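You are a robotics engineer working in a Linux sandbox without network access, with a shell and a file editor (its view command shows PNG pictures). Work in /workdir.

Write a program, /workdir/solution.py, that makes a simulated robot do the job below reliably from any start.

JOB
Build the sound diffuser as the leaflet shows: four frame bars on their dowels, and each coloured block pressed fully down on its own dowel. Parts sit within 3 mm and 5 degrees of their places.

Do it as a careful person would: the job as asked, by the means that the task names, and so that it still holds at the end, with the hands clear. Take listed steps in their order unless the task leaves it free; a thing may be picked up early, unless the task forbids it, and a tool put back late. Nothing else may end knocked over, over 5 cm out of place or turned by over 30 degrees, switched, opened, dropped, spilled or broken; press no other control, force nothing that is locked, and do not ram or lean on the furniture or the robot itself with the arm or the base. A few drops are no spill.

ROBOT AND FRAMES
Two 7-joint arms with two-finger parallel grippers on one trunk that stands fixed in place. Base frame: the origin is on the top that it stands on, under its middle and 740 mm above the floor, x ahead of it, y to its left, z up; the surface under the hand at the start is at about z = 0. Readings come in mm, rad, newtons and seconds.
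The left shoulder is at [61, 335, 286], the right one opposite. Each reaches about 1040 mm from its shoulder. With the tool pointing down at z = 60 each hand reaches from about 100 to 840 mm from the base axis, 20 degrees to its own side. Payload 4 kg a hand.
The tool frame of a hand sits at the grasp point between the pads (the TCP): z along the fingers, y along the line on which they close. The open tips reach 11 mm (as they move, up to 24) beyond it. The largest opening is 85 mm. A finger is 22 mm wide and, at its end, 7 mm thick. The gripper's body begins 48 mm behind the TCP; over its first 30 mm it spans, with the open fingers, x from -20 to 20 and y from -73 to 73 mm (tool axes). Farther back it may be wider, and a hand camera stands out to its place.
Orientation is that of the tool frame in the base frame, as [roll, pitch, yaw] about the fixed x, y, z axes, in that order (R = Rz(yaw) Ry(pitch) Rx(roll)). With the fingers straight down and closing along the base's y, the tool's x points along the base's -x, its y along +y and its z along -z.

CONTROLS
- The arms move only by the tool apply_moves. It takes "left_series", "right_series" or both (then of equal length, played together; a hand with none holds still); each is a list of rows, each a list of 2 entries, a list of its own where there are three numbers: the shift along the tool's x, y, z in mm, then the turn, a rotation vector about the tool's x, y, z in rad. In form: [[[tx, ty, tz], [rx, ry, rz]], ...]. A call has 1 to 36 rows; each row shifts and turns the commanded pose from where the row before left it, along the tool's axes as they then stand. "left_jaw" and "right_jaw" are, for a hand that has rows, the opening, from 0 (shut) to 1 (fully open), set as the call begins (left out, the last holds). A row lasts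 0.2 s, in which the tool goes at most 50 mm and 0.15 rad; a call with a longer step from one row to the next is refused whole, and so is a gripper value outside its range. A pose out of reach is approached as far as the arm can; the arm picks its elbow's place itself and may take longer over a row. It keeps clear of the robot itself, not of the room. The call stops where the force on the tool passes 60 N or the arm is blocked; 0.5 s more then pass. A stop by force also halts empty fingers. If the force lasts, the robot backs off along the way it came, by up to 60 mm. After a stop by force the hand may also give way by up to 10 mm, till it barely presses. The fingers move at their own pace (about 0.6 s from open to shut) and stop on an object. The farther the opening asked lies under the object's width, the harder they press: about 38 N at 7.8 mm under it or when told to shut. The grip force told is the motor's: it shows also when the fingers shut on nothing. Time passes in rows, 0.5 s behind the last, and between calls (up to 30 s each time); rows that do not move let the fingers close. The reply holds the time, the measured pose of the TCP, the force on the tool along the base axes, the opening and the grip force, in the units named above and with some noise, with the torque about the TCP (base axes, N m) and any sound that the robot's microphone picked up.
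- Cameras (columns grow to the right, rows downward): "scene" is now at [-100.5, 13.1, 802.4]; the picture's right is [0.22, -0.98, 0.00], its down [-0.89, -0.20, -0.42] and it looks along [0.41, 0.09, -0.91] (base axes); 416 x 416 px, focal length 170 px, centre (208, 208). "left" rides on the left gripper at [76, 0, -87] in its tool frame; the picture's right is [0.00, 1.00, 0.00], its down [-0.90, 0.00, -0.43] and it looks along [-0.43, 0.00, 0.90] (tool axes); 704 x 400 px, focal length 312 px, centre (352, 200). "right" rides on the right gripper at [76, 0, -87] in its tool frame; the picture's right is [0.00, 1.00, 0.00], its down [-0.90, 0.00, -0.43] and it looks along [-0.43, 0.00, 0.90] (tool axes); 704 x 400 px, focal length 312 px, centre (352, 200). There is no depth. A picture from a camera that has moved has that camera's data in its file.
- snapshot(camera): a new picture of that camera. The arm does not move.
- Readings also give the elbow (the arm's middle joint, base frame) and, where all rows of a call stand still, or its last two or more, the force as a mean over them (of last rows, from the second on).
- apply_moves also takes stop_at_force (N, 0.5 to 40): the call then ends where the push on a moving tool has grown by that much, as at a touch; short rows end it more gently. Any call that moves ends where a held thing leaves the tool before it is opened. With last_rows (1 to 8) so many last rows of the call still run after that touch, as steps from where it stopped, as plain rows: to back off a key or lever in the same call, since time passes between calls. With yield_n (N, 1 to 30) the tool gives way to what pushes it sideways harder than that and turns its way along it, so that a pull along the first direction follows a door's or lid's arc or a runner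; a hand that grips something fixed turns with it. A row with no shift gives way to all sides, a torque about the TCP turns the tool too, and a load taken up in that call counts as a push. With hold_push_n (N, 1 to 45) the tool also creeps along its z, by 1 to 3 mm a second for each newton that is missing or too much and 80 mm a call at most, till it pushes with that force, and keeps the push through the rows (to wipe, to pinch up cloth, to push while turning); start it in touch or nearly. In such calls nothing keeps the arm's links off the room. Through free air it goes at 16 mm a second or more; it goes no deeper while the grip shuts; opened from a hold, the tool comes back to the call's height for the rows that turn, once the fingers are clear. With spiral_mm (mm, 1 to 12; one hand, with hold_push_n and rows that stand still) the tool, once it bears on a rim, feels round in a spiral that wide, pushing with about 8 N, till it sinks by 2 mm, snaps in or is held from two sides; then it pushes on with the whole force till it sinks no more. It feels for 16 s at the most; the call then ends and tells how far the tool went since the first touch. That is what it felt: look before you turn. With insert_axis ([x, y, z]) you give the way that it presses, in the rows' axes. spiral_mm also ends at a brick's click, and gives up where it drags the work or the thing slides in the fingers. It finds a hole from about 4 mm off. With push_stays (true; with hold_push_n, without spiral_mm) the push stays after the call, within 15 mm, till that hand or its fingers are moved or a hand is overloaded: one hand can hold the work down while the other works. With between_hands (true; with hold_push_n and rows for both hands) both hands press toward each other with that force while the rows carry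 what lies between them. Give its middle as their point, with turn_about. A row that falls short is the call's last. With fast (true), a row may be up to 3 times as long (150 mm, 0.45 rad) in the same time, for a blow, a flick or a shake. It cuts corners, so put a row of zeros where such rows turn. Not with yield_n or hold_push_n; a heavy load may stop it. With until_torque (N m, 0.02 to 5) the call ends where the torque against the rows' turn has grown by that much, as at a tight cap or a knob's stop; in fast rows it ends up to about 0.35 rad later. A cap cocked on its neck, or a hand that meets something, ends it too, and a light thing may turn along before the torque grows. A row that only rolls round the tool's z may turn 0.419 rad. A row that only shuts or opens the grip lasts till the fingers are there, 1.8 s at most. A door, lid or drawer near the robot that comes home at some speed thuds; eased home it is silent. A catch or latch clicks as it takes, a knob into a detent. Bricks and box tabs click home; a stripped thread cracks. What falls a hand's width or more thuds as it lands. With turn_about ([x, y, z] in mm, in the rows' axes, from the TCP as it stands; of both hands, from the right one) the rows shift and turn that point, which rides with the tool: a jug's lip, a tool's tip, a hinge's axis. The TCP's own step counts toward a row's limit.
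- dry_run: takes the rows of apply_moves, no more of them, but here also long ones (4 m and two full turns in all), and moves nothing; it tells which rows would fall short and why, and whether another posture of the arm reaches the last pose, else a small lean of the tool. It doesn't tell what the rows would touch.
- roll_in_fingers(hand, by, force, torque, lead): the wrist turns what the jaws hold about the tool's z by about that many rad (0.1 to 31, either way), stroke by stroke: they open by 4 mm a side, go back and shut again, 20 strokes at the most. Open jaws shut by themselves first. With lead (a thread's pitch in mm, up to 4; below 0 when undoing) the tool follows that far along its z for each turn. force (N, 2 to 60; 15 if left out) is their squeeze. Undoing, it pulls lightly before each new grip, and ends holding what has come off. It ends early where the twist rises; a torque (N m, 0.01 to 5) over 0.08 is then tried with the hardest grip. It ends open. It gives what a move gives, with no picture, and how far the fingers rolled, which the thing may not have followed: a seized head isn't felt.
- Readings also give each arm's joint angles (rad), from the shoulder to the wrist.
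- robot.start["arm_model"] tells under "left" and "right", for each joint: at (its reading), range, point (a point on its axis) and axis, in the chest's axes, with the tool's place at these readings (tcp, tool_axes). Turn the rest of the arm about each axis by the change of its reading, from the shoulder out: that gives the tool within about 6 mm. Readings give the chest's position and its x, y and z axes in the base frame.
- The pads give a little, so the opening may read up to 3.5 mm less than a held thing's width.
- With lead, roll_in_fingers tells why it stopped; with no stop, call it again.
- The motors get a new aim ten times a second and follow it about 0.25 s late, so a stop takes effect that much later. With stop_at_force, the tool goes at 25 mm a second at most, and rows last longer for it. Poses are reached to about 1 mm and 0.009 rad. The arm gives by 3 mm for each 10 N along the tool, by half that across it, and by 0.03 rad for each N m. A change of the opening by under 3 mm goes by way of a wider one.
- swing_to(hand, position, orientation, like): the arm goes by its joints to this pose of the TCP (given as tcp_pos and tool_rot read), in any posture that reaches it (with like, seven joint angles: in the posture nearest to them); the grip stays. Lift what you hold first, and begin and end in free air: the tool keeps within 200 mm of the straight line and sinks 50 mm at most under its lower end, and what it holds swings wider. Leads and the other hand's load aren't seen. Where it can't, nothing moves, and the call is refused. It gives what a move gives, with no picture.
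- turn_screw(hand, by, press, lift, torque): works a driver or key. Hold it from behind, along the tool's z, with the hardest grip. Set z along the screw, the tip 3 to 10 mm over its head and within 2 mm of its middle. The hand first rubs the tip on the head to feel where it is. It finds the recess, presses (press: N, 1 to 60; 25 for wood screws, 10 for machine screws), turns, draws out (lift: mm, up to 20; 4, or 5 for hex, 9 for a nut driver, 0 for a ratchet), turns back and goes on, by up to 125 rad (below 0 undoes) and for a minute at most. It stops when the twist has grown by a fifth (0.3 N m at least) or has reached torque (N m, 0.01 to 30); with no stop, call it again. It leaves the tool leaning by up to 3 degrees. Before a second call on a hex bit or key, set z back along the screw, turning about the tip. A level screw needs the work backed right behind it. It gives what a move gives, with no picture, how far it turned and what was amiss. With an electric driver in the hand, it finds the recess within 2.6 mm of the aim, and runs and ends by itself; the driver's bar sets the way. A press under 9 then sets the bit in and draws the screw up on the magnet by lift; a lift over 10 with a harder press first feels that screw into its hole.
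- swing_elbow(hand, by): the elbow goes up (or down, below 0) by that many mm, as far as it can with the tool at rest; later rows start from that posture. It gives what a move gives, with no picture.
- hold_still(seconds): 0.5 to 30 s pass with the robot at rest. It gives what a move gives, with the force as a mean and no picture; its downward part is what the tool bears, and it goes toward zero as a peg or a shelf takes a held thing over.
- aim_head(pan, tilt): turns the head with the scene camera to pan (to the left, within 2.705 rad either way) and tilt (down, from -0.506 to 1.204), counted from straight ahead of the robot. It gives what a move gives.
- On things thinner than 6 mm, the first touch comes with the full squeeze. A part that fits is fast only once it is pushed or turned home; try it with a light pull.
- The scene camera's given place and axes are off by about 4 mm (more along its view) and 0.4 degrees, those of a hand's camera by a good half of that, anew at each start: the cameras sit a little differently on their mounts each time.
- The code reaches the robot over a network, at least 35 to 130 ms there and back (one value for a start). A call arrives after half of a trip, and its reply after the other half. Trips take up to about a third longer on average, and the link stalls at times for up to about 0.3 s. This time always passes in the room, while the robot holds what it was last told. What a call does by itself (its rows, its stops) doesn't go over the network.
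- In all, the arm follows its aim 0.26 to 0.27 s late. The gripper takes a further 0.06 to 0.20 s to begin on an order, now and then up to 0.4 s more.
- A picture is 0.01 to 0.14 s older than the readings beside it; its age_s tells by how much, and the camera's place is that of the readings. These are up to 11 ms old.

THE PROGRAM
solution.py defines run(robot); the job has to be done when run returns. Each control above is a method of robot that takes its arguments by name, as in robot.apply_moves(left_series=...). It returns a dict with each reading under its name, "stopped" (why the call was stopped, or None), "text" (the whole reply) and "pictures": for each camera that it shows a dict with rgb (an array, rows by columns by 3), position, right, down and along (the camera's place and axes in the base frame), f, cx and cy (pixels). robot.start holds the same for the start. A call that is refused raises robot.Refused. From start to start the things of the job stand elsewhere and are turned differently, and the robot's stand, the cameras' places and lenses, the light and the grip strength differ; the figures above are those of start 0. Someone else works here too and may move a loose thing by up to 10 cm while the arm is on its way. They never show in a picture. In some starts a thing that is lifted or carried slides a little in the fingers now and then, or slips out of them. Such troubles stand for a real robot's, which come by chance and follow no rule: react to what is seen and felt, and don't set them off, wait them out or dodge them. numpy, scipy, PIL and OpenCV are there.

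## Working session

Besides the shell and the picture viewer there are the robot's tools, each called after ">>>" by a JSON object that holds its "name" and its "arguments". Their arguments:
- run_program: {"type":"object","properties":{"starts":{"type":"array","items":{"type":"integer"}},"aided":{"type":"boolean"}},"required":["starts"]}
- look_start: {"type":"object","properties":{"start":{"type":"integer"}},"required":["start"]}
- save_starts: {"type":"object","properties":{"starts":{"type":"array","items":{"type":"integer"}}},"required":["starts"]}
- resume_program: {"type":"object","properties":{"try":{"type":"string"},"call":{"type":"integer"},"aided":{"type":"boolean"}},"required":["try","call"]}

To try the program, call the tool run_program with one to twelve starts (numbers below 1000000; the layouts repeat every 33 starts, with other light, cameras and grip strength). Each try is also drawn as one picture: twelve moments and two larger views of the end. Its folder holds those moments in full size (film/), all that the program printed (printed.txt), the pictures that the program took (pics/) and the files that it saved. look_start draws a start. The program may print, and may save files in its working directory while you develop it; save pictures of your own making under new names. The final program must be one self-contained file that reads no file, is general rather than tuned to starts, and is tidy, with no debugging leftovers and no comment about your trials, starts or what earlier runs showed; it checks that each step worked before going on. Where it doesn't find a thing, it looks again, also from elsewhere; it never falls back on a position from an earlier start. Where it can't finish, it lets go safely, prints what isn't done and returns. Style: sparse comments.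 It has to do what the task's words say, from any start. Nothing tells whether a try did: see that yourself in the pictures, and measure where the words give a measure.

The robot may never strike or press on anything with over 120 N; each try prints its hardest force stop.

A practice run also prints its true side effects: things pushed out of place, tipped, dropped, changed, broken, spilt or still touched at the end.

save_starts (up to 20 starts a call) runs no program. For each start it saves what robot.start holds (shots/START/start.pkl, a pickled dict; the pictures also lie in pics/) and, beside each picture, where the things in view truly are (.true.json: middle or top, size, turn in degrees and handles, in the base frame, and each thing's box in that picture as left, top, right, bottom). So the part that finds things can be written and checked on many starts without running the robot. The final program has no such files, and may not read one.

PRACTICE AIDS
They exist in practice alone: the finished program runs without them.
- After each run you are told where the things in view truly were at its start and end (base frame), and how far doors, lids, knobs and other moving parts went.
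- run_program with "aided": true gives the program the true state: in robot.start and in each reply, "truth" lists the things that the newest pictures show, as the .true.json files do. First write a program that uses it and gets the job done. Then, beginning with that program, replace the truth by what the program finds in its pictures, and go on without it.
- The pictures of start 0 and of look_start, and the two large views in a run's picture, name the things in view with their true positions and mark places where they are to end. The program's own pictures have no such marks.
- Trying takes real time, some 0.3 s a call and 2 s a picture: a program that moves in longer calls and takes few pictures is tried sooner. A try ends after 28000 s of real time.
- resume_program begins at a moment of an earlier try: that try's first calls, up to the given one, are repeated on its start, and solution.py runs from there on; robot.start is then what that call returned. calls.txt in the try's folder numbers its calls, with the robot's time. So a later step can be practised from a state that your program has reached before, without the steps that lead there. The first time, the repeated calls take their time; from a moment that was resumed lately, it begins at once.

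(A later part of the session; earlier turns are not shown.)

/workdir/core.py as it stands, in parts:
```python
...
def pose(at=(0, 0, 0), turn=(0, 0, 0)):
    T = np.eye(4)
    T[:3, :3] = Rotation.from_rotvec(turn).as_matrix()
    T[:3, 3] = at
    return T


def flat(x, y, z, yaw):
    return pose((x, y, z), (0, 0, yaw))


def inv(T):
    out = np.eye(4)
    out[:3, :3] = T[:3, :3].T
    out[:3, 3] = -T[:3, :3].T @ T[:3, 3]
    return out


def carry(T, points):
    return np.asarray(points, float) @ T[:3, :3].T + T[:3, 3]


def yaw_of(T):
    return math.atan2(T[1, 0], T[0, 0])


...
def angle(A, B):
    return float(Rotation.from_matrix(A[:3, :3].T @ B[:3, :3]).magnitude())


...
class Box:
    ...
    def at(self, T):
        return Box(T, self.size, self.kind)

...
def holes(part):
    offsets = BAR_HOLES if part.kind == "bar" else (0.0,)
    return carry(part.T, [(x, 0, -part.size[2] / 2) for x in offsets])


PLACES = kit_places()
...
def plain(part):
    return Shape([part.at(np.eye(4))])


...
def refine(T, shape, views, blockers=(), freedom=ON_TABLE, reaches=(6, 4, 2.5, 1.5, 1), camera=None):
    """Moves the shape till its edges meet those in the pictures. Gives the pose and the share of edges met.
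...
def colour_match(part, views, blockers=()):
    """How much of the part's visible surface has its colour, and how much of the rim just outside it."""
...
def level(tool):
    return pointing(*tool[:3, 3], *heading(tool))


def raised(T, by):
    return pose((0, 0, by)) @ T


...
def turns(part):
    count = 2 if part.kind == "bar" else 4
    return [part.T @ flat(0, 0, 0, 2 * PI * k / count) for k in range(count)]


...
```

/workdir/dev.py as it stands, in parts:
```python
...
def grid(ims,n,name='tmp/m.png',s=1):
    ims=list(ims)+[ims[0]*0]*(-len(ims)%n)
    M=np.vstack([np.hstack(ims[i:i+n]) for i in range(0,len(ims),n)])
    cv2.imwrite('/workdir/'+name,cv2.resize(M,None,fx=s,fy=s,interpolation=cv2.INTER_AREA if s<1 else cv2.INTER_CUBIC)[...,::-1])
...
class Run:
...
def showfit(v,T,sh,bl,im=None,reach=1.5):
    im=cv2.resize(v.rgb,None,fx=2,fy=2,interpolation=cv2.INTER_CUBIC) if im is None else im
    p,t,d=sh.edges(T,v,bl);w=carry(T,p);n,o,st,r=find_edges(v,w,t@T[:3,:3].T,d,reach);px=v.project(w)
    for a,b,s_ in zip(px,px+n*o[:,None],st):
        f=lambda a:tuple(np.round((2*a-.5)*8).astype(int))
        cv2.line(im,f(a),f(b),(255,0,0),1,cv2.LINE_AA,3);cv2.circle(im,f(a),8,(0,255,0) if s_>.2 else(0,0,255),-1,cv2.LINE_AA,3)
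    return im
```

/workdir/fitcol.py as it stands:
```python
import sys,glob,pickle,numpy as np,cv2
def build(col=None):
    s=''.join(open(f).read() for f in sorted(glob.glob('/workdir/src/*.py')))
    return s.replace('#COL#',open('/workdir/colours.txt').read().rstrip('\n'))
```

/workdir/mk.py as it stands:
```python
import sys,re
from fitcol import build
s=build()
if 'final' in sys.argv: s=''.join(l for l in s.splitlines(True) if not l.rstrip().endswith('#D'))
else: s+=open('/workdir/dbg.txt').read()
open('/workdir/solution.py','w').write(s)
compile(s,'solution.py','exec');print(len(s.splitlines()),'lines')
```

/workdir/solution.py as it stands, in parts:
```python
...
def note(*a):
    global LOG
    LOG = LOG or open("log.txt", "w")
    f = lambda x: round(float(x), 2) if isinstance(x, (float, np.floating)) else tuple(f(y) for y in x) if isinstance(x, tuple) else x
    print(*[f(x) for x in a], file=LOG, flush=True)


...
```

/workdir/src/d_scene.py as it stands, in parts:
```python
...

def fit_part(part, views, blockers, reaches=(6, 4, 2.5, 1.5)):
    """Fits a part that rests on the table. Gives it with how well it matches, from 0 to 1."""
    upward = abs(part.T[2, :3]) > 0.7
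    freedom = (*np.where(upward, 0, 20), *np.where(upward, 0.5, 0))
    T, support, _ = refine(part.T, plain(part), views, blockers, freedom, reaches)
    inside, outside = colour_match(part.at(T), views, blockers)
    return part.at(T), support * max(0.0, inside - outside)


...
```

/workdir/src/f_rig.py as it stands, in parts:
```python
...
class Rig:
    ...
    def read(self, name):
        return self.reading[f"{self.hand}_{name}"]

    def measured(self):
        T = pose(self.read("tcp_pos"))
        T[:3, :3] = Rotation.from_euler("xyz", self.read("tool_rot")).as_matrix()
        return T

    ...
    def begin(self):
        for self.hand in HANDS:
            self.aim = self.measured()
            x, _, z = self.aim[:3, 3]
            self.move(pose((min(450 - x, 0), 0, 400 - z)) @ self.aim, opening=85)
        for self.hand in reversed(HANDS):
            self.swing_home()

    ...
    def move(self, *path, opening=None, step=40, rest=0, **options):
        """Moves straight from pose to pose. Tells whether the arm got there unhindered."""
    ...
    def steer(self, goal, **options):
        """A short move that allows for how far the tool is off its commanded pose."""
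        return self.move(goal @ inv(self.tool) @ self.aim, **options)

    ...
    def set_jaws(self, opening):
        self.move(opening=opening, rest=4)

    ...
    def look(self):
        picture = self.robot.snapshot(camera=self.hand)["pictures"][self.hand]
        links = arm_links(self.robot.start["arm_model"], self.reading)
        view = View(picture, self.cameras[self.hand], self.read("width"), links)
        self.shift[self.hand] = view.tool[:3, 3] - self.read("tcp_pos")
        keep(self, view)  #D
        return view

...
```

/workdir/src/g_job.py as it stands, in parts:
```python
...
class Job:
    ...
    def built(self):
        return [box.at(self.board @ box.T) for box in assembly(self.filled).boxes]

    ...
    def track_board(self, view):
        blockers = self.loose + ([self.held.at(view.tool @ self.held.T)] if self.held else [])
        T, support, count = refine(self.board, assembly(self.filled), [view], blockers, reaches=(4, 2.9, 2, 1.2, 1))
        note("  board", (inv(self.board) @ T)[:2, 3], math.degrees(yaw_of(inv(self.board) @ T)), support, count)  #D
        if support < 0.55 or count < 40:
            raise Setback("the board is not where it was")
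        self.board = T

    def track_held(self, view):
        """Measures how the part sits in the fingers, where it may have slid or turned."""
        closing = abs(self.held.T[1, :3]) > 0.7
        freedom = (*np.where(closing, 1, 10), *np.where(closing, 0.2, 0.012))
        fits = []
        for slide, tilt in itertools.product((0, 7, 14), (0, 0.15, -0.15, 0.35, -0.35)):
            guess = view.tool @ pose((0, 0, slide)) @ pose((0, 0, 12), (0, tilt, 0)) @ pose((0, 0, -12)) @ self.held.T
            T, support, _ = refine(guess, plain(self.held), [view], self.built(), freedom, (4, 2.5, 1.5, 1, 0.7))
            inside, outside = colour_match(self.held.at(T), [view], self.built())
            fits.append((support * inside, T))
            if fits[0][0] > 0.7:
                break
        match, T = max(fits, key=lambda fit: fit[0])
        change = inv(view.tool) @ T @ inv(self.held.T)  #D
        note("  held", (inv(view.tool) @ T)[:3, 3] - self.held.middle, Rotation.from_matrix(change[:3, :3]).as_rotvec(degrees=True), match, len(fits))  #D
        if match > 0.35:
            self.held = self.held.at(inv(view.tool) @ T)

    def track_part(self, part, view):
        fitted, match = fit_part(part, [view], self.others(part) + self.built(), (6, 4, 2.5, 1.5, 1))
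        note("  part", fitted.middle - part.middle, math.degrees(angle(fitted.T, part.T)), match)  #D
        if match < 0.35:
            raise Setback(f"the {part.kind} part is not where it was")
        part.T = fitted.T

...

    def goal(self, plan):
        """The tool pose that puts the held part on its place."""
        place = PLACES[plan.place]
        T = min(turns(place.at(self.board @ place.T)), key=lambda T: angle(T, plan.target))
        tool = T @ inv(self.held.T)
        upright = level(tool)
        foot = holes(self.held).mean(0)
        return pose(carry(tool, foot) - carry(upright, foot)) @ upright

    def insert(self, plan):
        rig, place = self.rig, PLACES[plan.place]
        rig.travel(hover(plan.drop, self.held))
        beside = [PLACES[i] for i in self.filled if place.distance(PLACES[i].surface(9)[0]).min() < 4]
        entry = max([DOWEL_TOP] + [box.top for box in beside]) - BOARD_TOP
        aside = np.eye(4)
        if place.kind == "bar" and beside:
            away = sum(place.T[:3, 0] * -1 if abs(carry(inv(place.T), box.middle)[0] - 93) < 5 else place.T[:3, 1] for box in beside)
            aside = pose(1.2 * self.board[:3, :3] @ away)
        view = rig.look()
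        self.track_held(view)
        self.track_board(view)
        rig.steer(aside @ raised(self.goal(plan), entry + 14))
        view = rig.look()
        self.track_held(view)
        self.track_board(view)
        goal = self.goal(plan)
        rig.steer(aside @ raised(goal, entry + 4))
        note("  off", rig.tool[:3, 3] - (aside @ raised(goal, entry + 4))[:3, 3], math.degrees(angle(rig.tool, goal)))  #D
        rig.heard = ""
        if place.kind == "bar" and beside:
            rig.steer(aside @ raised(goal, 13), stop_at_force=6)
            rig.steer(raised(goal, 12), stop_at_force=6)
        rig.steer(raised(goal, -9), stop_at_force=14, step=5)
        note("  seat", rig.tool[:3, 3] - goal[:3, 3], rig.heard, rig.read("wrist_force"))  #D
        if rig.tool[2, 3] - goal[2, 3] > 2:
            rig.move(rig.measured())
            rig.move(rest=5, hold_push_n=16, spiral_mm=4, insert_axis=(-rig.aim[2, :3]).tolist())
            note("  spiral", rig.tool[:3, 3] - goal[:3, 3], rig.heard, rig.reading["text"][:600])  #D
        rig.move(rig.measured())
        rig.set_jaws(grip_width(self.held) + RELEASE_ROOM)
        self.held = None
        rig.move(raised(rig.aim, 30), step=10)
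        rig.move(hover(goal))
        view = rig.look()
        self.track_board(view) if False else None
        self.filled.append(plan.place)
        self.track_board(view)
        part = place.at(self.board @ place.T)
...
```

View /workdir/tmp/m.png

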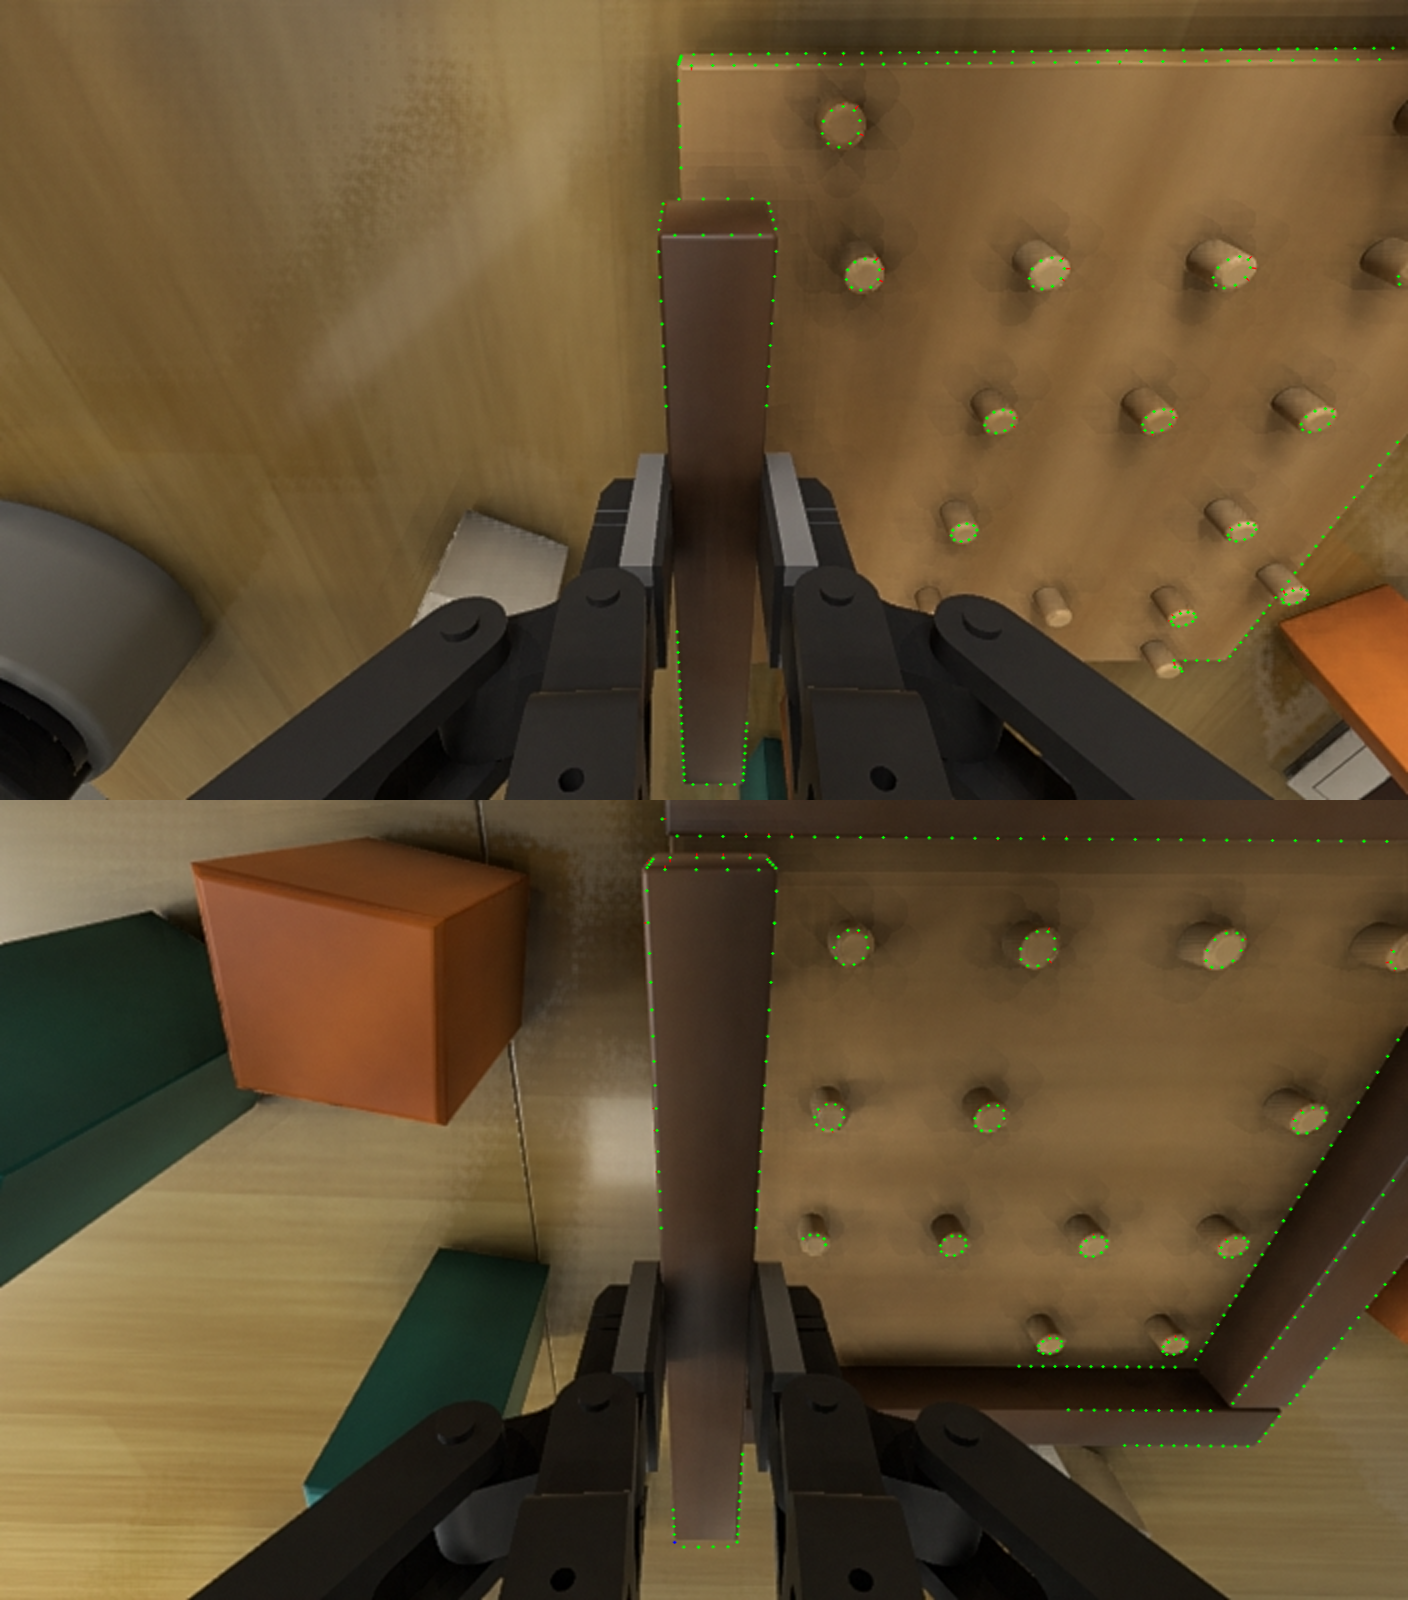

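```bash
cd /workdir; python - <<'E'
s=open('src/f_rig.py').read()
s=s.replace('''                self.aim = self.measured()
                return False
        self.aim = path''','''                line = self.aim[:3, 3], path[-1][:3, 3] if path else None
                self.aim = self.measured()
                if "on the row's line" in self.reading["text"] and path:
                    way = (line[1] - line[0]) / np.linalg.norm(line[1] - line[0])
                    self.aim = pose(way * ((self.aim[:3, 3] - line[1]) @ way)) @ path[-1]
                return False
        self.aim = path''')
open('src/f_rig.py','w').write(s)
s=open('src/d_scene.py').read()
s=s.replace('''def fit_part(part, views, blockers, reaches=(6, 4, 2.5, 1.5)):''','''def fit_part(part, views, blockers, reaches=(6, 4, 2.5, 1.5), rim=1.0):''').replace("inside - outside)","inside - rim * outside)")
open('src/d_scene.py','w').write(s)
s=open('src/g_job.py').read()
s=s.replace("(6, 4, 2.5, 1.5, 1))","(6, 4, 2.5, 1.5, 1), 0)")
s=s.replace("[view], blockers, reaches=(4, 2.9, 2, 1.2, 1))","[view], blockers, (20, 20, 1.5, 0.004, 0.004, 0.5), (4, 2.9, 2, 1.2, 1, 1))")
s=s.replace("(inv(self.board) @ T)[:2, 3], math","(inv(self.board) @ T)[:3, 3], math")
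s=s.replace('''        self.board = T

    def track_held''','''        self.board = flat(*T[:2, 3], 0, yaw_of(T))
        return T

    def track_held''')
a=s.index("        closing = abs(self.held");b=s.index("    def track_part")
s=s[:a]+'''        closing = abs(self.held.T[1, :3]) > 0.7

        def fit(slide, tilt, give, swing):
            guess = view.tool @ pose((0, 0, slide + 12), (0, tilt, 0)) @ pose((0, 0, -12)) @ self.held.T
            freedom = (*np.where(closing, 1, give), *np.where(closing, swing, 0.008))
            T, support, _ = refine(guess, plain(self.held), [view], self.built(), freedom, (4, 2.5, 1.5, 1, 0.7))
            return support * colour_match(self.held.at(T), [view], self.built())[0], inv(view.tool) @ T

        match, T = firm = fit(0, 0, 1.5, 0.002)
        free = fit(0, 0, 10, 0.2)
        if max(match, free[0]) < 0.75:
            guesses = itertools.product((0, 7, 14), (0, 0.12, -0.12, 0.3, -0.3, 0.5, -0.5))
            free = max((fit(*guess, 10, 0.2) for guess in guesses), key=lambda f: f[0])
        if free[0] > match + 0.1 or free[0] > match and angle(free[1], T) > 0.03:
            match, T = free
        change = T @ inv(self.held.T)  #D
        note("  held", T[:3, 3] - self.held.middle, Rotation.from_matrix(change[:3, :3]).as_rotvec(degrees=True), firm[0], free[0], math.degrees(angle(free[1], firm[1])))  #D
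        if match > 0.35:
            self.held = self.held.at(T)

'''+s[b:]
s=s.replace('''    def goal(self, plan):
        """The tool pose that puts the held part on its place."""
        place = PLACES[plan.place]
        T = min(turns(place.at(self.board @ place.T)), key=lambda T: angle(T, plan.target))
        tool = T @ inv(self.held.T)
        upright = level(tool)
        foot = holes(self.held).mean(0)
        return pose(carry(tool, foot) - carry(upright, foot)) @ upright
''','''    def sight(self, plan):
        """Looks at the held part and the board. Gives the tool pose that seats the part."""
        view, place = self.rig.look(), PLACES[plan.place]
        self.track_held(view)
        seat = carry(self.track_board(view), holes(place).mean(0))
        target = min(turns(place.at(self.board @ place.T)), key=lambda T: angle(T, plan.target))
        tool = level(target @ inv(self.held.T))
        return pose(seat - carry(tool, holes(self.held).mean(0))) @ tool
''')
s=s.replace('''        view = rig.look()
        self.track_held(view)
        self.track_board(view)
        rig.steer(aside @ raised(self.goal(plan), entry + 14))
        view = rig.look()
        self.track_held(view)
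        self.track_board(view)
        goal = self.goal(plan)
        rig.steer(aside @ raised(goal, entry + 4))
''','''        rig.steer(aside @ raised(self.sight(plan), entry + 16))
        goal = self.sight(plan)
        rig.steer(aside @ raised(goal, entry + 9))
        note("  off", rig.tool[:3, 3] - (aside @ raised(goal, entry + 9))[:3, 3], math.degrees(angle(rig.tool, goal)))  #D
        rig.steer(aside @ raised(goal, entry + 3))
''').replace("entry + 4))[:3, 3]","entry + 3))[:3, 3]").replace("goal[2, 3] > 2:","goal[2, 3] > 3.5:")
s=s.replace('''            rig.move(rig.measured())
            rig.move(rest=5''','''            rig.move(rest=5''').replace('rig.reading["text"][:600])','[v for k, v in rig.reading.items() if "felt" in k or "spiral" in k])  #D\n            rig.aim = rig.measured()\n            rig.move(rest=1)').replace("rig.move(rest=1)  #D","rig.move(rest=1)")
s=s.replace('''        rig.move(rig.measured())
        rig.set_jaws(grip''','''        rig.set_jaws(grip''')
open('src/g_job.py','w').write(s)
E
python mk.py; grep -A3 'mv 145.6' runs/010_start4/log.txt | cut -c1-700
```

```text
1096 lines
      mv 145.6 l [407.5 104.5  61.4] e [  1.1  -1.1 -10. ] [2. 7. 3.] F [-0.6, -0.3, 2.2] w 17.8 q3 -0.02 stopped in row 5 (left hand): it sank and bears again, or is held from two sides; the commanded pose is now the measured one {'the left tool went since the first touch': [1.2, -1.2, -10.1], 'stopped in row 5 (left hand)': 'it sank and bears again, or is held from two sides; the commanded pose is now the measured one'}
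  spiral [ 0.29 -0.62 -0.25]  time: 145.6
left_tcp_pos: [408.6, 103.4, 51.4]
left_tool_rot: [-3.14, 0.01, 1.607]
```

>>> {"name": "run_program", "arguments": {"starts": [4,1,12,13,15,17]}}

```text
start 4: the program ran to its end; ended at 167 s after 79 calls; force stops 0; side effects: none; picture: runs/011_start4/film.png
truly, at the start (base frame, mm): diffuser back board middle [324.0, 91.0, 15.0], turned -88.0 degrees; frame bar middle [484.0, 421.0, 9.0], turned 119.0 degrees; frame bar middle [291.0, -186.0, 9.0], turned 179.0 degrees; frame bar middle [335.0, 403.0, 9.0], turned 170.0 degrees; frame bar middle [170.0, -136.0, 9.0], turned 93.0 degrees; white block middle [457.0, 281.0, 18.0], turned -69.0 degrees; white block middle [166.0, 25.0, 18.0], turned -28.0 degrees; white block middle [350.0, 475.0, 18.0], turned 104.0 degrees; orange block middle [481.0, -4.0, 30.0], turned -139.0 degrees; orange block middle [477.0, 177.0, 30.0], turned 29.0 degrees; orange block middle [292.0, -50.0, 30.0], turned 171.0 degrees; orange block middle [371.0, 241.0, 30.0], turned -10.0 degrees; teal block middle [280.0, -114.0, 43.0], turned 165.0 degrees; teal block middle [256.0, 247.0, 43.0], turned -10.0 degrees; teal block middle [239.0, -242.0, 43.0], turned -88.0 degrees; teal block middle [349.0, 307.0, 43.0], turned 142.0 degrees
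truly, at the end (base frame, mm): diffuser back board middle [318.0, 96.0, 15.0], turned -87.0 degrees; frame bar middle [402.0, 110.0, 29.0], turned -86.0 degrees; frame bar middle [235.0, 82.0, 29.0], turned -87.0 degrees; frame bar middle [335.0, 403.0, 9.0], turned 170.0 degrees; frame bar middle [170.0, -136.0, 9.0], turned 93.0 degrees; white block middle [457.0, 281.0, 18.0], turned -69.0 degrees; white block middle [166.0, 25.0, 18.0], turned -28.0 degrees; white block middle [350.0, 475.0, 18.0], turned 104.0 degrees; orange block middle [481.0, -4.0, 30.0], turned -139.0 degrees; orange block middle [477.0, 177.0, 30.0], turned 29.0 degrees; orange block middle [292.0, -50.0, 30.0], turned 171.0 degrees; orange block middle [371.0, 241.0, 30.0], turned -10.0 degrees; teal block middle [280.0, -114.0, 43.0], turned 165.0 degrees; teal block middle [256.0, 247.0, 43.0], turned -10.0 degrees; teal block middle [239.0, -242.0, 43.0], turned -88.0 degrees; teal block middle [349.0, 307.0, 43.0], turned 142.0 degrees
setback: the board is not where it was 2

start 1: the program ran to its end; ended at 445 s after 256 calls; force stops 0; side effects: none; picture: runs/011_start1/film.png
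truly, at the start (base frame, mm): diffuser back board middle [329.0, 219.0, 15.0], turned -85.0 degrees; frame bar middle [322.0, 446.0, 9.0], turned 178.0 degrees; frame bar middle [339.0, -68.0, 9.0], turned 175.0 degrees; frame bar middle [274.0, 503.0, 9.0], turned -180.0 degrees; frame bar middle [307.0, -134.0, 9.0], turned 176.0 degrees; white block middle [187.0, 190.0, 18.0], turned 94.0 degrees; white block middle [487.0, 493.0, 18.0], turned -59.0 degrees; orange block middle [199.0, 16.0, 30.0], turned -18.0 degrees; orange block middle [161.0, 307.0, 30.0], turned 145.0 degrees; orange block middle [466.0, 16.0, 30.0], turned -26.0 degrees; orange block middle [432.0, 383.0, 30.0], turned -101.0 degrees; teal block middle [94.0, 190.0, 43.0], turned -109.0 degrees; teal block middle [196.0, 419.0, 43.0], turned 118.0 degrees; teal block middle [357.0, 69.0, 43.0], turned 51.0 degrees; teal block middle [398.0, 566.0, 43.0], turned 152.0 degrees; black block middle [465.0, -106.0, 55.0], turned -60.0 degrees
truly, at the end (base frame, mm): diffuser back board middle [329.0, 220.0, 15.0], turned -85.0 degrees; frame bar middle [413.0, 237.0, 29.0], turned 95.0 degrees; frame bar middle [346.0, 137.0, 29.0], turned 5.0 degrees; frame bar middle [313.0, 304.0, 29.0], turned -175.0 degrees; frame bar middle [246.0, 204.0, 29.0], turned -85.0 degrees; white block middle [390.0, 169.0, 38.0], turned 5.0 degrees; white block middle [275.0, 197.0, 38.0], turned 94.0 degrees; white block middle [343.0, 278.0, 38.0], turned -85.0 degrees; orange block middle [312.0, 200.0, 50.0], turned -175.0 degrees; orange block middle [161.0, 307.0, 30.0], turned 145.0 degrees; orange block middle [268.0, 271.0, 50.0], turned -175.0 degrees; orange block middle [384.0, 244.0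, 50.0], turned -175.0 degrees; teal block middle [94.0, 190.0, 43.0], turned -109.0 degrees; teal block middle [196.0, 419.0, 43.0], turned 118.0 degrees; teal block middle [357.0, 69.0, 43.0], turned 51.0 degrees; teal block middle [398.0, 566.0, 43.0], turned 152.0 degrees
setback: the arm was held up on its way 10

start 12: the program ran to its end; ended at 379 s after 184 calls; force stops 0; side effects: dif white0 is still touched; picture: runs/011_start12/film.png
truly, at the start (base frame, mm): diffuser back board middle [286.0, 172.0, 15.0], turned 178.0 degrees; frame bar middle [313.0, 484.0, 9.0], turned -172.0 degrees; frame bar middle [337.0, -88.0, 9.0], turned -178.0 degrees; frame bar middle [339.0, 550.0, 9.0], turned 169.0 degrees; frame bar middle [310.0, -141.0, 9.0], turned 174.0 degrees; white block middle [231.0, 364.0, 18.0], turned 5.0 degrees; white block middle [434.0, 219.0, 18.0], turned 87.0 degrees; orange block middle [364.0, 29.0, 30.0], turned -55.0 degrees; orange block middle [413.0, 411.0, 30.0], turned -51.0 degrees; orange block middle [116.0, -11.0, 30.0], turned 20.0 degrees; orange block middle [361.0, 319.0, 30.0], turned 55.0 degrees; teal block middle [136.0, 121.0, 43.0], turned -122.0 degrees; teal block middle [449.0, 478.0, 43.0], turned -109.0 degrees; teal block middle [448.0, 30.0, 43.0], turned 136.0 degrees; teal block middle [432.0, 278.0, 43.0], turned 5.0 degrees; black block middle [434.0, 135.0, 55.0], turned 28.0 degrees
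truly, at the end (base frame, mm): diffuser back board middle [288.0, 180.0, 15.0], turned 179.0 degrees; frame bar middle [204.0, 173.0, 29.0], turned 89.0 degrees; frame bar middle [280.0, 265.0, 29.0], turned 179.0 degrees; frame bar middle [373.0, 188.0, 29.0], turned -91.0 degrees; frame bar middle [296.0, 96.0, 29.0], turned -1.0 degrees; white block middle [232.0, 120.0, 162.0], turned -91.0 degrees; white block middle [321.0, 163.0, 44.0], turned -175.0 degrees; white block middle [271.0, 237.0, 38.0], turned -1.0 degrees; orange block middle [364.0, 29.0, 30.0], turned -55.0 degrees; orange block middle [413.0, 411.0, 30.0], turned -51.0 degrees; orange block middle [116.0, -11.0, 30.0], turned 20.0 degrees; orange block middle [361.0, 319.0, 30.0], turned 55.0 degrees; teal block middle [136.0, 121.0, 43.0], turned -122.0 degrees; teal block middle [449.0, 478.0, 43.0], turned -109.0 degrees; teal block middle [448.0, 30.0, 43.0], turned 136.0 degrees; teal block middle [432.0, 278.0, 43.0], turned 5.0 degrees
setback: the board is not where it was 6

start 13: the program ran to its end; ended at 552 s after 338 calls; force stops 0; side effects: none; picture: runs/011_start13/film.png
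truly, at the start (base frame, mm): diffuser back board middle [243.0, 105.0, 15.0], turned -72.0 degrees; frame bar middle [290.0, 417.0, 9.0], turned 179.0 degrees; frame bar middle [306.0, -142.0, 9.0], turned 178.0 degrees; frame bar middle [398.0, 463.0, 9.0], turned 175.0 degrees; frame bar middle [289.0, -196.0, 9.0], turned 174.0 degrees; white block middle [443.0, 244.0, 18.0], turned -117.0 degrees; white block middle [271.0, -52.0, 18.0], turned -18.0 degrees; white block middle [264.0, 489.0, 18.0], turned 163.0 degrees; orange block middle [106.0, -55.0, 30.0], turned -56.0 degrees; orange block middle [561.0, 416.0, 30.0], turned -156.0 degrees; orange block middle [540.0, -157.0, 30.0], turned 93.0 degrees; teal block middle [411.0, -7.0, 43.0], turned 96.0 degrees; teal block middle [200.0, 345.0, 43.0], turned -97.0 degrees; teal block middle [451.0, 53.0, 43.0], turned 152.0 degrees; teal block middle [283.0, 320.0, 43.0], turned 91.0 degrees; black block middle [342.0, 282.0, 55.0], turned 166.0 degrees
truly, at the end (base frame, mm): diffuser back board middle [242.0, 108.0, 15.0], turned -73.0 degrees; frame bar middle [209.0, 187.0, 29.0], turned -163.0 degrees; frame bar middle [164.0, 75.0, 29.0], turned -72.0 degrees; frame bar middle [320.0, 143.0, 29.0], turned 108.0 degrees; frame bar middle [276.0, 31.0, 29.0], turned -163.0 degrees; white block middle [194.0, 74.0, 38.0], turned -163.0 degrees; white block middle [243.0, 168.0, 38.0], turned -73.0 degrees; white block middle [313.0, 72.0, 38.0], turned 18.0 degrees; orange block middle [172.0, 145.0, 50.0], turned -72.0 degrees; orange block middle [205.0, 38.0, 50.0], turned 17.0 degrees; orange block middle [290.0, 143.0, 50.0], turned 17.0 degrees; orange block middle [230.0, 85.0,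 50.0], turned -163.0 degrees; teal block middle [302.0, 107.0, 63.0], turned 107.0 degrees; teal block middle [200.0, 345.0, 43.0], turned -97.0 degrees; teal block middle [255.0, 132.0, 63.0], turned 17.0 degrees; teal block middle [208.0, 156.0, 63.0], turned 107.0 degrees
setback: the arm was held up on its way 14

start 15: the program ran to its end; ended at 142 s after 59 calls; force stops 0; side effects: none; picture: runs/011_start15/film.png
truly, at the start (base frame, mm): diffuser back board middle [386.0, 65.0, 15.0], turned 172.0 degrees; frame bar middle [384.0, 320.0, 9.0], turned -178.0 degrees; frame bar middle [287.0, -179.0, 9.0], turned -169.0 degrees; frame bar middle [154.0, 409.0, 9.0], turned -4.0 degrees; frame bar middle [365.0, -248.0, 9.0], turned -179.0 degrees; white block middle [216.0, 262.0, 18.0], turned -81.0 degrees; white block middle [124.0, -116.0, 18.0], turned -53.0 degrees; white block middle [150.0, 335.0, 18.0], turned 69.0 degrees; orange block middle [235.0, -74.0, 30.0], turned -60.0 degrees; orange block middle [394.0, 255.0, 30.0], turned 117.0 degrees; orange block middle [169.0, -8.0, 30.0], turned 15.0 degrees; orange block middle [324.0, 234.0, 30.0], turned 130.0 degrees; teal block middle [134.0, -218.0, 43.0], turned -117.0 degrees; teal block middle [379.0, 457.0, 43.0], turned 103.0 degrees; teal block middle [209.0, 86.0, 43.0], turned 56.0 degrees; teal block middle [104.0, 217.0, 43.0], turned 134.0 degrees
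truly, at the end (base frame, mm): diffuser back board middle [376.0, 68.0, 15.0], turned 171.0 degrees; frame bar middle [384.0, 320.0, 9.0], turned -178.0 degrees; frame bar middle [287.0, -179.0, 9.0], turned -169.0 degrees; frame bar middle [154.0, 409.0, 9.0], turned -4.0 degrees; frame bar middle [381.0, 153.0, 29.0], turned -9.0 degrees; white block middle [216.0, 262.0, 18.0], turned -81.0 degrees; white block middle [124.0, -116.0, 18.0], turned -53.0 degrees; white block middle [150.0, 335.0, 18.0], turned 69.0 degrees; orange block middle [235.0, -74.0, 30.0], turned -60.0 degrees; orange block middle [394.0, 255.0, 30.0], turned 117.0 degrees; orange block middle [169.0, -8.0, 30.0], turned 15.0 degrees; orange block middle [324.0, 234.0, 30.0], turned 130.0 degrees; teal block middle [134.0, -218.0, 43.0], turned -117.0 degrees; teal block middle [379.0, 457.0, 43.0], turned 103.0 degrees; teal block middle [209.0, 86.0, 43.0], turned 56.0 degrees; teal block middle [104.0, 217.0, 43.0], turned 134.0 degrees
setback: the board is not where it was 1

start 17: the program ran to its end; ended at 129 s after 57 calls; force stops 0; side effects: none; picture: runs/011_start17/film.png
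truly, at the start (base frame, mm): diffuser back board middle [309.0, 99.0, 15.0], turned -88.0 degrees; frame bar middle [330.0, 375.0, 9.0], turned -172.0 degrees; frame bar middle [266.0, -145.0, 9.0], turned 179.0 degrees; frame bar middle [398.0, 461.0, 9.0], turned -1.0 degrees; frame bar middle [228.0, -205.0, 9.0], turned 179.0 degrees; white block middle [455.0, 203.0, 18.0], turned -27.0 degrees; white block middle [175.0, -55.0, 18.0], turned 55.0 degrees; orange block middle [477.0, 23.0, 30.0], turned -149.0 degrees; orange block middle [456.0, 383.0, 30.0], turned -18.0 degrees; orange block middle [157.0, 155.0, 30.0], turned 14.0 degrees; orange block middle [112.0, 242.0, 30.0], turned 9.0 degrees; teal block middle [252.0, -94.0, 43.0], turned 151.0 degrees; teal block middle [297.0, 258.0, 43.0], turned 142.0 degrees; teal block middle [318.0, -45.0, 43.0], turned 44.0 degrees; teal block middle [221.0, 269.0, 43.0], turned -74.0 degrees; black block middle [101.0, -70.0, 55.0], turned -83.0 degrees
truly, at the end (base frame, mm): diffuser back board middle [303.0, 89.0, 15.0], turned -89.0 degrees; frame bar middle [330.0, 375.0, 9.0], turned -172.0 degrees; frame bar middle [218.0, 77.0, 29.0], turned -89.0 degrees; frame bar middle [398.0, 461.0, 9.0], turned -1.0 degrees; frame bar middle [228.0, -205.0, 9.0], turned 179.0 degrees; white block middle [455.0, 203.0, 18.0], turned -27.0 degrees; white block middle [175.0, -55.0, 18.0], turned 55.0 degrees; white block middle [155.0, 389.0, 18.0], turned 173.0 degrees; orange block middle [477.0, 23.0, 30.0], turned -149.0 degrees; orange block middle [456.0, 383.0, 30.0], turned -18.0 degrees; orange block middle [157.0, 155.0, 30.0], turned 14.0 degrees; orange block middle [112.0, 242.0, 30.0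], turned 9.0 degrees; teal block middle [252.0, -94.0, 43.0], turned 151.0 degrees; teal block middle [297.0, 258.0, 43.0], turned 142.0 degrees; teal block middle [318.0, -45.0, 43.0], turned 44.0 degrees; teal block middle [221.0, 269.0, 43.0], turned -74.0 degrees
setback: the board is not where it was 1
```

```bash
cd /workdir; for s in 4 15 17; do echo == $s; tail -22 runs/011_start$s/log.txt | grep -v pic | cut -c1-170 | tail -13; done; for s in 1 13; do echo == $s; tail -4 runs/011_start$s/log.txt | cut -c1-600; done
```

```text
== 4
      mv 142.0 l [406.8 103.   68.7] e [ 0.3  0.9 -0.3] [-0. -2.  5.] F [-0.5, -0.4, -0.3] w 18.1 q3 0.0  
  off [-0.52 -0.03  1.15] 0.3
      mv 142.8 l [407.3 103.   61.5] e [ 0.3  0.3 -0.5] [ 0. -5.  1.] F [1.0, -0.1, 0.2] w 18.1 q3 -0.0  
  off [-0.02 -0.63 -0.25] 0.32
      mv 144.4 l [407.3 103.6  39.8] e [ 0.5  0.2 12.5] [-1. -7. -3.] F [0.6, 0.0, 0.5] w 18.1 q3 0.0 stopped in row 5 (left hand): the force on the tool changed by as mu
  seat [ 0.18 -0.13  4.05]  [0.6, 0.0, 0.5]
      mv 161.6 l [407.3 103.3  52.3] e [-4.8  7.  -1.8] [-7.  3. 28.] F [-2.4, 0.3, 8.0] w 18.1 q3 0.02  {'the left tool went since the first touch': [-5.3, 6.4, -1.5]}
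  spiral [-5.12  6.37  2.25]  []
      mv 162.3 l [402.5 110.3  50.5] e [0. 0. 0.] [0. 0. 0.] F [-3.0, 0.6, 7.1] w 18.1 q3 0.02  
      mv 164.5 l [402.5 110.3  50.5] e [-0.2  0.   0. ] [0. 0. 0.] F [-0.9, 0.0, -0.4] w 24.0 q3 0.02  
      mv 165.7 l [402.5 110.3  80.5] e [ 0.6  0.3 -3.2] [ 7. -5.  7.] F [-0.1, -0.1, -1.6] w 24.0 q3 0.04  
      mv 166.9 l [406.3 103.7 164.7] e [-0.   0.6 -2.8] [ 4. -5. 10.] F [0.1, -0.2, 0.7] w 24.0 q3 0.06  
  board [-3.05 -4.13 -2.21] -0.04 0.49 432
== 15
      mv 121.7 l [402.6 148.5  66.3] e [-0.4  0.1  0.3] [ 5. -1.  2.] F [1.0, 0.7, -1.0] w 18.1 q3 -0.19  
  off [ 0.86 -0.32 -0.51] 0.63
      mv 122.5 l [401.8 148.9  60.8] e [-1.1 -0.8  1.6] [-4.  2.  2.] F [0.2, -1.2, 0.3] w 18.1 q3 -0.21  
  off [-0.64 -0.82  1.29] 0.5
      mv 124.2 l [402.4 149.7  37.5] e [-1.3 -1.  15.1] [-12.   1.   4.] F [-0.7, -2.1, 0.5] w 18.1 q3 -0.19 stopped in row 5 (left hand): the force on the tool changed b
  seat [-0.24 -0.22  4.49]  [-0.7, -2.1, 0.5]
      mv 136.2 l [402.  149.2  52.6] e [-9.5  2.4 -1.6] [ -7.  -8. -17.] F [-1.5, -5.1, 8.5] w 18.1 q3 -0.17  {'the left tool went since the first touch': [-8.7, 3.2, -1.
  spiral [-8.84  2.68  2.89]  []
      mv 137.0 l [392.5 151.6  51. ] e [0. 0. 0.] [0. 0. 0.] F [-2.2, -6.0, 8.9] w 18.1 q3 -0.17  
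      mv 139.1 l [392.5 151.6  51. ] e [-0.1 -0.1  0. ] [-2.  0. -0.] F [-0.1, 0.1, 0.3] w 24.1 q3 -0.17  
      mv 140.3 l [392.5 151.6  81. ] e [-0.4  3.7 -3.9] [ 5. 11.  0.] F [-0.2, 0.1, 0.0] w 24.1 q3 -0.21  
      mv 141.7 l [401.2 149.6 165.1] e [ 0.5  2.7 -4.5] [ 6.  6. -2.] F [-0.7, -1.0, -0.6] w 24.1 q3 -0.26  
  board [-0.59 -1.69  0.5 ] -1.02 0.53 381
== 17
      mv 105.8 r [224.1 115.4  68.1] e [-0.2 -0.2 -0.3] [-1.  3.  4.] F [-0.7, 0.7, -0.4] w 18.2 q3 -0.55  
  off [ 0.1  -0.25 -1.44] 0.26
      mv 106.6 r [224.  115.6  63.5] e [0.6 0.5 0.7] [-1. -4. -3.] F [-0.3, -0.2, -0.6] w 18.2 q3 -0.57  
  off [0.8  0.65 0.96] 0.55
      mv 107.8 r [223.2 115.   40.6] e [ 1.6  0.7 22.4] [  4.  -5. -11.] F [0.0, -0.1, 0.8] w 18.2 q3 -0.57 stopped in row 3 (right hand): the force on the tool changed b
  seat [ 1.    0.25 12.76]  [0.0, -0.1, 0.8]
      mv 123.4 r [224.  115.6  63. ] e [ -6.8  -9.4 -10.6] [  8.  -8. -22.] F [3.4, -1.1, 8.0] w 18.2 q3 -0.54  {'the right tool went since the first touch': [-7.3, -9.7,
  spiral [-6.6  -9.25  2.16]  []
      mv 124.2 r [217.2 106.2  52.4] e [0. 0. 0.] [-0.  1. -0.] F [4.2, -0.4, 8.4] w 18.2 q3 -0.55  
      mv 126.3 r [217.2 106.2  52.4] e [ 0.1 -0.1  0. ] [-0.  1. -0.] F [-0.3, -0.3, 0.5] w 24.1 q3 -0.55  
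      mv 127.5 r [217.2 106.2  82.4] e [-4.8 -0.2 -4.2] [-6.  6.  4.] F [-0.1, -0.2, 0.0] w 24.1 q3 -0.57  
      mv 128.7 r [224.  114.9 166.1] e [-4.  -0.  -3.4] [-4.  1.  5.] F [-0.6, -0.5, -0.5] w 24.1 q3 -0.61  
  board [ 0.16 -1.54  0.32] -0.64 0.33 433
== 1
  check [-0.03  0.82  2.44] [-0.2  -0.24 -0.29] 1.0 71
PLAN orange right [162. 308.  30.] 10 1.6 (2.53, -0.3) (1.65, -0.3) [ 4.58  0.   24.52]
      mv 445.1 r [164.1 306.2 166.9] e [ -2.2 -13.   64.3] [-109. -149.   -3.] F [-1.3, 0.6, 0.8] w 51.5 q3 -0.09  {'right hand out of reach, approached as far as the arm can': 'row 13 (row 13: the arm would meet the other arm; short by 29.0 mm and 0.087 rad)'}
    pic 64
== 13
PLAN teal right [201. 345.  42.] 14 1.8 (-1.7, 0.15) (-2.84, 0.15) [-5.38  0.   52.56]
      mv 542.3 l [230. 620. 400.] e [-1.1 -0.3  0.8] [-5. -0. -9.] F [-1.3, -0.1, 0.5] w 42.3 q3 -0.34  
      mv 551.6 r [200.2 342.5 166.1] e [-11.2 -43.5  73.5] [-98.  16.   6.] F [0.0, 0.2, -0.9] w 51.6 q3 -0.76  {'right hand out of reach, approached as far as the arm can': 'row 35 (row 35: the arm would meet the other arm; short by 20.0 mm and 0.017 rad)'}
    pic 84
```

```bash
cd /workdir; for s in 1 12 13; do echo == $s; grep -E 'seat|spiral' runs/011_start$s/log.txt | cut -c1-60 | paste - - ; done
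```

```text
== 1
  seat [-0.06 -0.27  1.93]  [-0.3, -0.9, 1.5]	  seat [ 0.35  0.14 12.55]  [0.2, -1.3, 0.4]
  spiral [-0.35 -3.66  2.55]  []	  seat [-0.09  0.57 10.11]  [-0.4, 0.4, 1.3]
  spiral [-0.39 -0.03  0.01]  []	  seat [-1.05 -0.36 -1.37]  [0.3, -2.1, -0.5]
  seat [ 0.17 -0.35 -0.82] snap [1.6, 1.8, -0.9]	  seat [-0.27 -0.08  4.1 ]  [-0.9, -0.8, 1.5]
  spiral [-0.57 -2.08 -4.  ] snap []	  seat [-0.19  0.03  0.58] snap [-0.7, 0.7, -0.1]
  seat [ 0.32 -0.06  1.88] snap [0.4, -2.0, -1.3]	  seat [ 0.32 -0.46 -0.11] snap [-2.0, -5.1, 12.0]
  seat [0.03 0.09 6.02]  [-1.0, -0.6, 0.3]	  spiral [-1.37 -0.41 -1.48] snap []
== 12
  seat [ 1.29  1.08 10.85]  [0.3, -0.2, 1.3]	  spiral [-2.31 -0.22  0.95]  []
  seat [ 0.62  0.47 10.93]  [0.0, 1.0, 0.7]	  spiral [ 0.72 -1.13  0.73]  []
  seat [ 0.02 -0.33  1.96]  [-0.6, -0.6, 0.3]	  seat [-0.48 -1.62 16.38]  [-0.3, -0.1, 0.6]
  spiral [ 0.02 -3.72  1.58]  []	  seat [ 1.13 -2.3  19.77]  [-0.2, -0.5, 0.3]
  spiral [ 2.23 -3.2  11.87]  []	  seat [1.14 0.83 5.73] snap [-1.5, 0.2, -7.5]
  spiral [ 2.54  8.73 -0.77] snap []	
== 13
  seat [ 0.74 -0.03 12.21]  [-0.6, -0.3, 0.1]	  spiral [0.14 0.37 2.81]  []
  seat [ 0.33 -0.48  0.77]  [-1.0, -0.5, 1.6]	  seat [ 0.15 -0.34  1.48]  [0.1, -0.4, 1.3]
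  seat [ 0.28 -0.54  1.2 ]  [-0.4, -0.3, 1.6]	  seat [-0.39 -0.04  0.  ] snap [-0.1, -0.1, -0.2]
  seat [ 0.54 -1.   -0.59] snap [0.3, -0.5, 0.9]	  seat [-0.36  0.24  0.07] snap [-1.6, 1.6, 0.6]
  seat [ 0.51 -1.19  7.82]  [-0.1, 0.4, -0.5]	  spiral [ 0.21 -1.19  0.32] snap []
  seat [-0.25 -0.34  2.4 ] snap [-0.7, -0.4, 3.0]	  seat [1.23 0.02 7.05]  [0.6, -0.9, 0.4]
  spiral [ 0.93 -0.68 -0.75] snap []	  seat [0.97 0.46 2.29] snap [3.5, 2.0, 0.4]
  seat [0.9  0.25 0.78] snap [0.9, -1.7, -2.0]	  seat [-0.4  -0.22  0.11] snap [0.3, 0.6, 1.8]
  seat [-1.01  0.08 -1.05] snap [-1.7, -1.7, -1.5]	
```

```bash
cd /workdir; grep -vE '      mv|  part|found|check' runs/011_start12/log.txt | cut -c1-140 | awk '/pic/{p=$2;next}{print p,$0}' | head -64
```

```text
6 calibrated [285.34 172.75] 178.1 0.96 0.99 [ 0.27 -1.   -5.89]
13 calibrated [286.25 172.68] 177.97 0.97 0.97 [ 2.17 -2.29 -2.4 ]
13 PLAN bar right [336. -88.   9.] 2 0.7 (-3.11, -0.0) (3.11, -0.0) [-13.     0.    22.99]
16   held [-0.98  0.34  0.08] [ 0.03 -2.98 -0.16] 0.85 0.91 2.96
16   board [ 0.48 -0.25 -0.45] 0.02 0.93 283
17   held [ 0.07  0.12 -0.06] [ 0.02 -0.   -0.09] 0.94 0.94 0.41
17   board [ 0.08  0.2  -0.67] -0.07 0.84 229
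17   off [ 0.19 -0.32  0.85] 0.16
17   off [0.89 1.08 1.45] 0.29
17   seat [ 1.29  1.08 10.85]  [0.3, -0.2, 1.3]
17   spiral [-2.31 -0.22  0.95]  []
18   board [ 0.64 -0.7  -0.2 ] 0.46 0.88 377
18 PLAN bar right [ 309. -141.    9.] 0 1.2 (3.03, -0.15) (-0.03, -0.15) [ 0.6 -0.  23.7]
21   held [-0.28  0.21 -0.88] [-0.02  0.05  0.07] 0.89 0.96 0.94
21   board [-0.78  0.68  0.14] -0.09 0.97 298
22   held [ 0.07 -0.19  0.62] [-0.15  0.03  0.08] 0.92 0.91 0.45
22   board [-0.73 -0.42 -0.32] 0.07 0.88 203
22   off [ 0.72 -0.13  1.23] 0.23
22   off [ 0.42 -0.03 -0.67] 0.33
22   seat [ 0.62  0.47 10.93]  [0.0, 1.0, 0.7]
22   spiral [ 0.72 -1.13  0.73]  []
23   board [0.6  0.44 0.14] -0.05 0.9 387
23 PLAN bar left [339. 550.   9.] 1 2.3 (2.95, -0.0) (-1.6, -0.0) [ 0.    0.   22.99]
26   held [ 0.31 -0.08 -0.36] [0.   0.02 0.2 ] 0.97 0.98 1.31
26   board [ 1.37 -0.37  0.26] 0.26 0.95 311
27   held [-0.01 -0.09 -0.07] [ 0.    0.03 -0.16] 0.9 0.92 1.24
27   board [ 0.41  0.37 -1.06] -0.11 0.9 237
27   off [-0.12  0.31  0.36] 0.24
27   off [-0.62 -0.09  0.16] 0.09
27   seat [ 0.02 -0.33  1.96]  [-0.6, -0.6, 0.3]
28   board [-0.52 -0.3  -0.16] 0.08 0.93 396
28 PLAN bar left [313. 483.   9.] 3 2.6 (-3.0, -0.3) (1.55, -0.3) [26.02  0.   16.63]
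31   held [ 1.19 -0.02 -2.43] [0.02 0.05 0.13] 0.49 0.52 0.07
31   board [0.35 0.04 0.14] -0.22 0.97 264
32   held [ 0.98 -0.02 -0.66] [-0.01  0.03 -0.  ] 0.56 0.56 0.24
32   board [0.44 0.27 0.26] 0.07 0.94 244
32   off [ 0.25 -0.15  0.68] 0.17
32   off [ 0.05 -0.05  0.08] 0.23
32   seat [-0.48 -1.62 16.38]  [-0.3, -0.1, 0.6]
32   spiral [ 0.02 -3.72  1.58]  []
33   board [-0.75 -0.43 -0.55] -0.15 0.97 362
33 PLAN white left [432. 219.  18.] 5 0.5 (-1.63, -0.0) (3.11, -0.0) [ 0.    0.   27.21]
36   held [-0.82 -0.13  0.56] [ 0.03  0.02 -0.06] 0.85 0.79 1.57
36   board [ 0.13  0.12 -0.25] 0.31 0.89 318
37   held [-28.77  -0.02  24.58] [  0.09 -31.91  -0.3 ] 0.67 0.7 31.93
37   board [0.   0.32 0.19] 0.0 0.91 387
37   off [ 0.03 -0.7   1.07] 0.69
37   off [ 0.03 -0.6   6.97] 0.69
37   seat [ 1.13 -2.3  19.77]  [-0.2, -0.5, 0.3]
37   spiral [ 2.23 -3.2  11.87]  []
38   board [-0.12 -0.51  0.06] -0.32 0.8 147
38 PLAN white left [186. 461.  18.] 6 1.3 (-1.95, -0.3) (1.54, -0.3) [ 3.25 -0.   28.22]
41   held [-0.52 -0.25 -0.07] [-0.03  2.5   0.02] 0.6 0.81 2.47
41   board [0.34 0.73 0.42] 0.24 0.89 325
42   held [ 0.15  0.07 -0.13] [-0.04  0.01  0.06] 0.84 0.91 0.26
42   board [-0.25 -0.54  0.16] 0.01 0.86 330
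42   off [-0.46 -0.07  0.33] 0.1
42   off [-0.16 -0.37 -0.17] 0.24
42   seat [1.14 0.83 5.73] snap [-1.5, 0.2, -7.5]
42   spiral [ 2.54  8.73 -0.77] snap []
43   board [-2.65 -0.93 -0.15] 0.44 0.61 381
43 PLAN white right [230. 364.  18.] 4 3.4 (-1.5, 0.15) (3.12, 0.15) [-1.64  0.   27.84]
46   held [-0.15  0.05 -0.47] [-0.05  0.    0.05] 0.77 0.77 0.22
46   board [-1.14 -0.66 -0.8 ] -0.08 0.43 501
```

```bash
cd /workdir; python - <<'E'
from dev import *
R=Run('011_start12')
ims=[]
for i in (16,22,32,36,37,42):
    v=R[i];h=R[i+1].held if R[i+1].held else v.held
    im=showfit(v,v.tool@h.T,plain(h),v.built);ims.append(im[:,354:1054])
grid(ims,3,s=.85)
E
```

```text
(no output)
```

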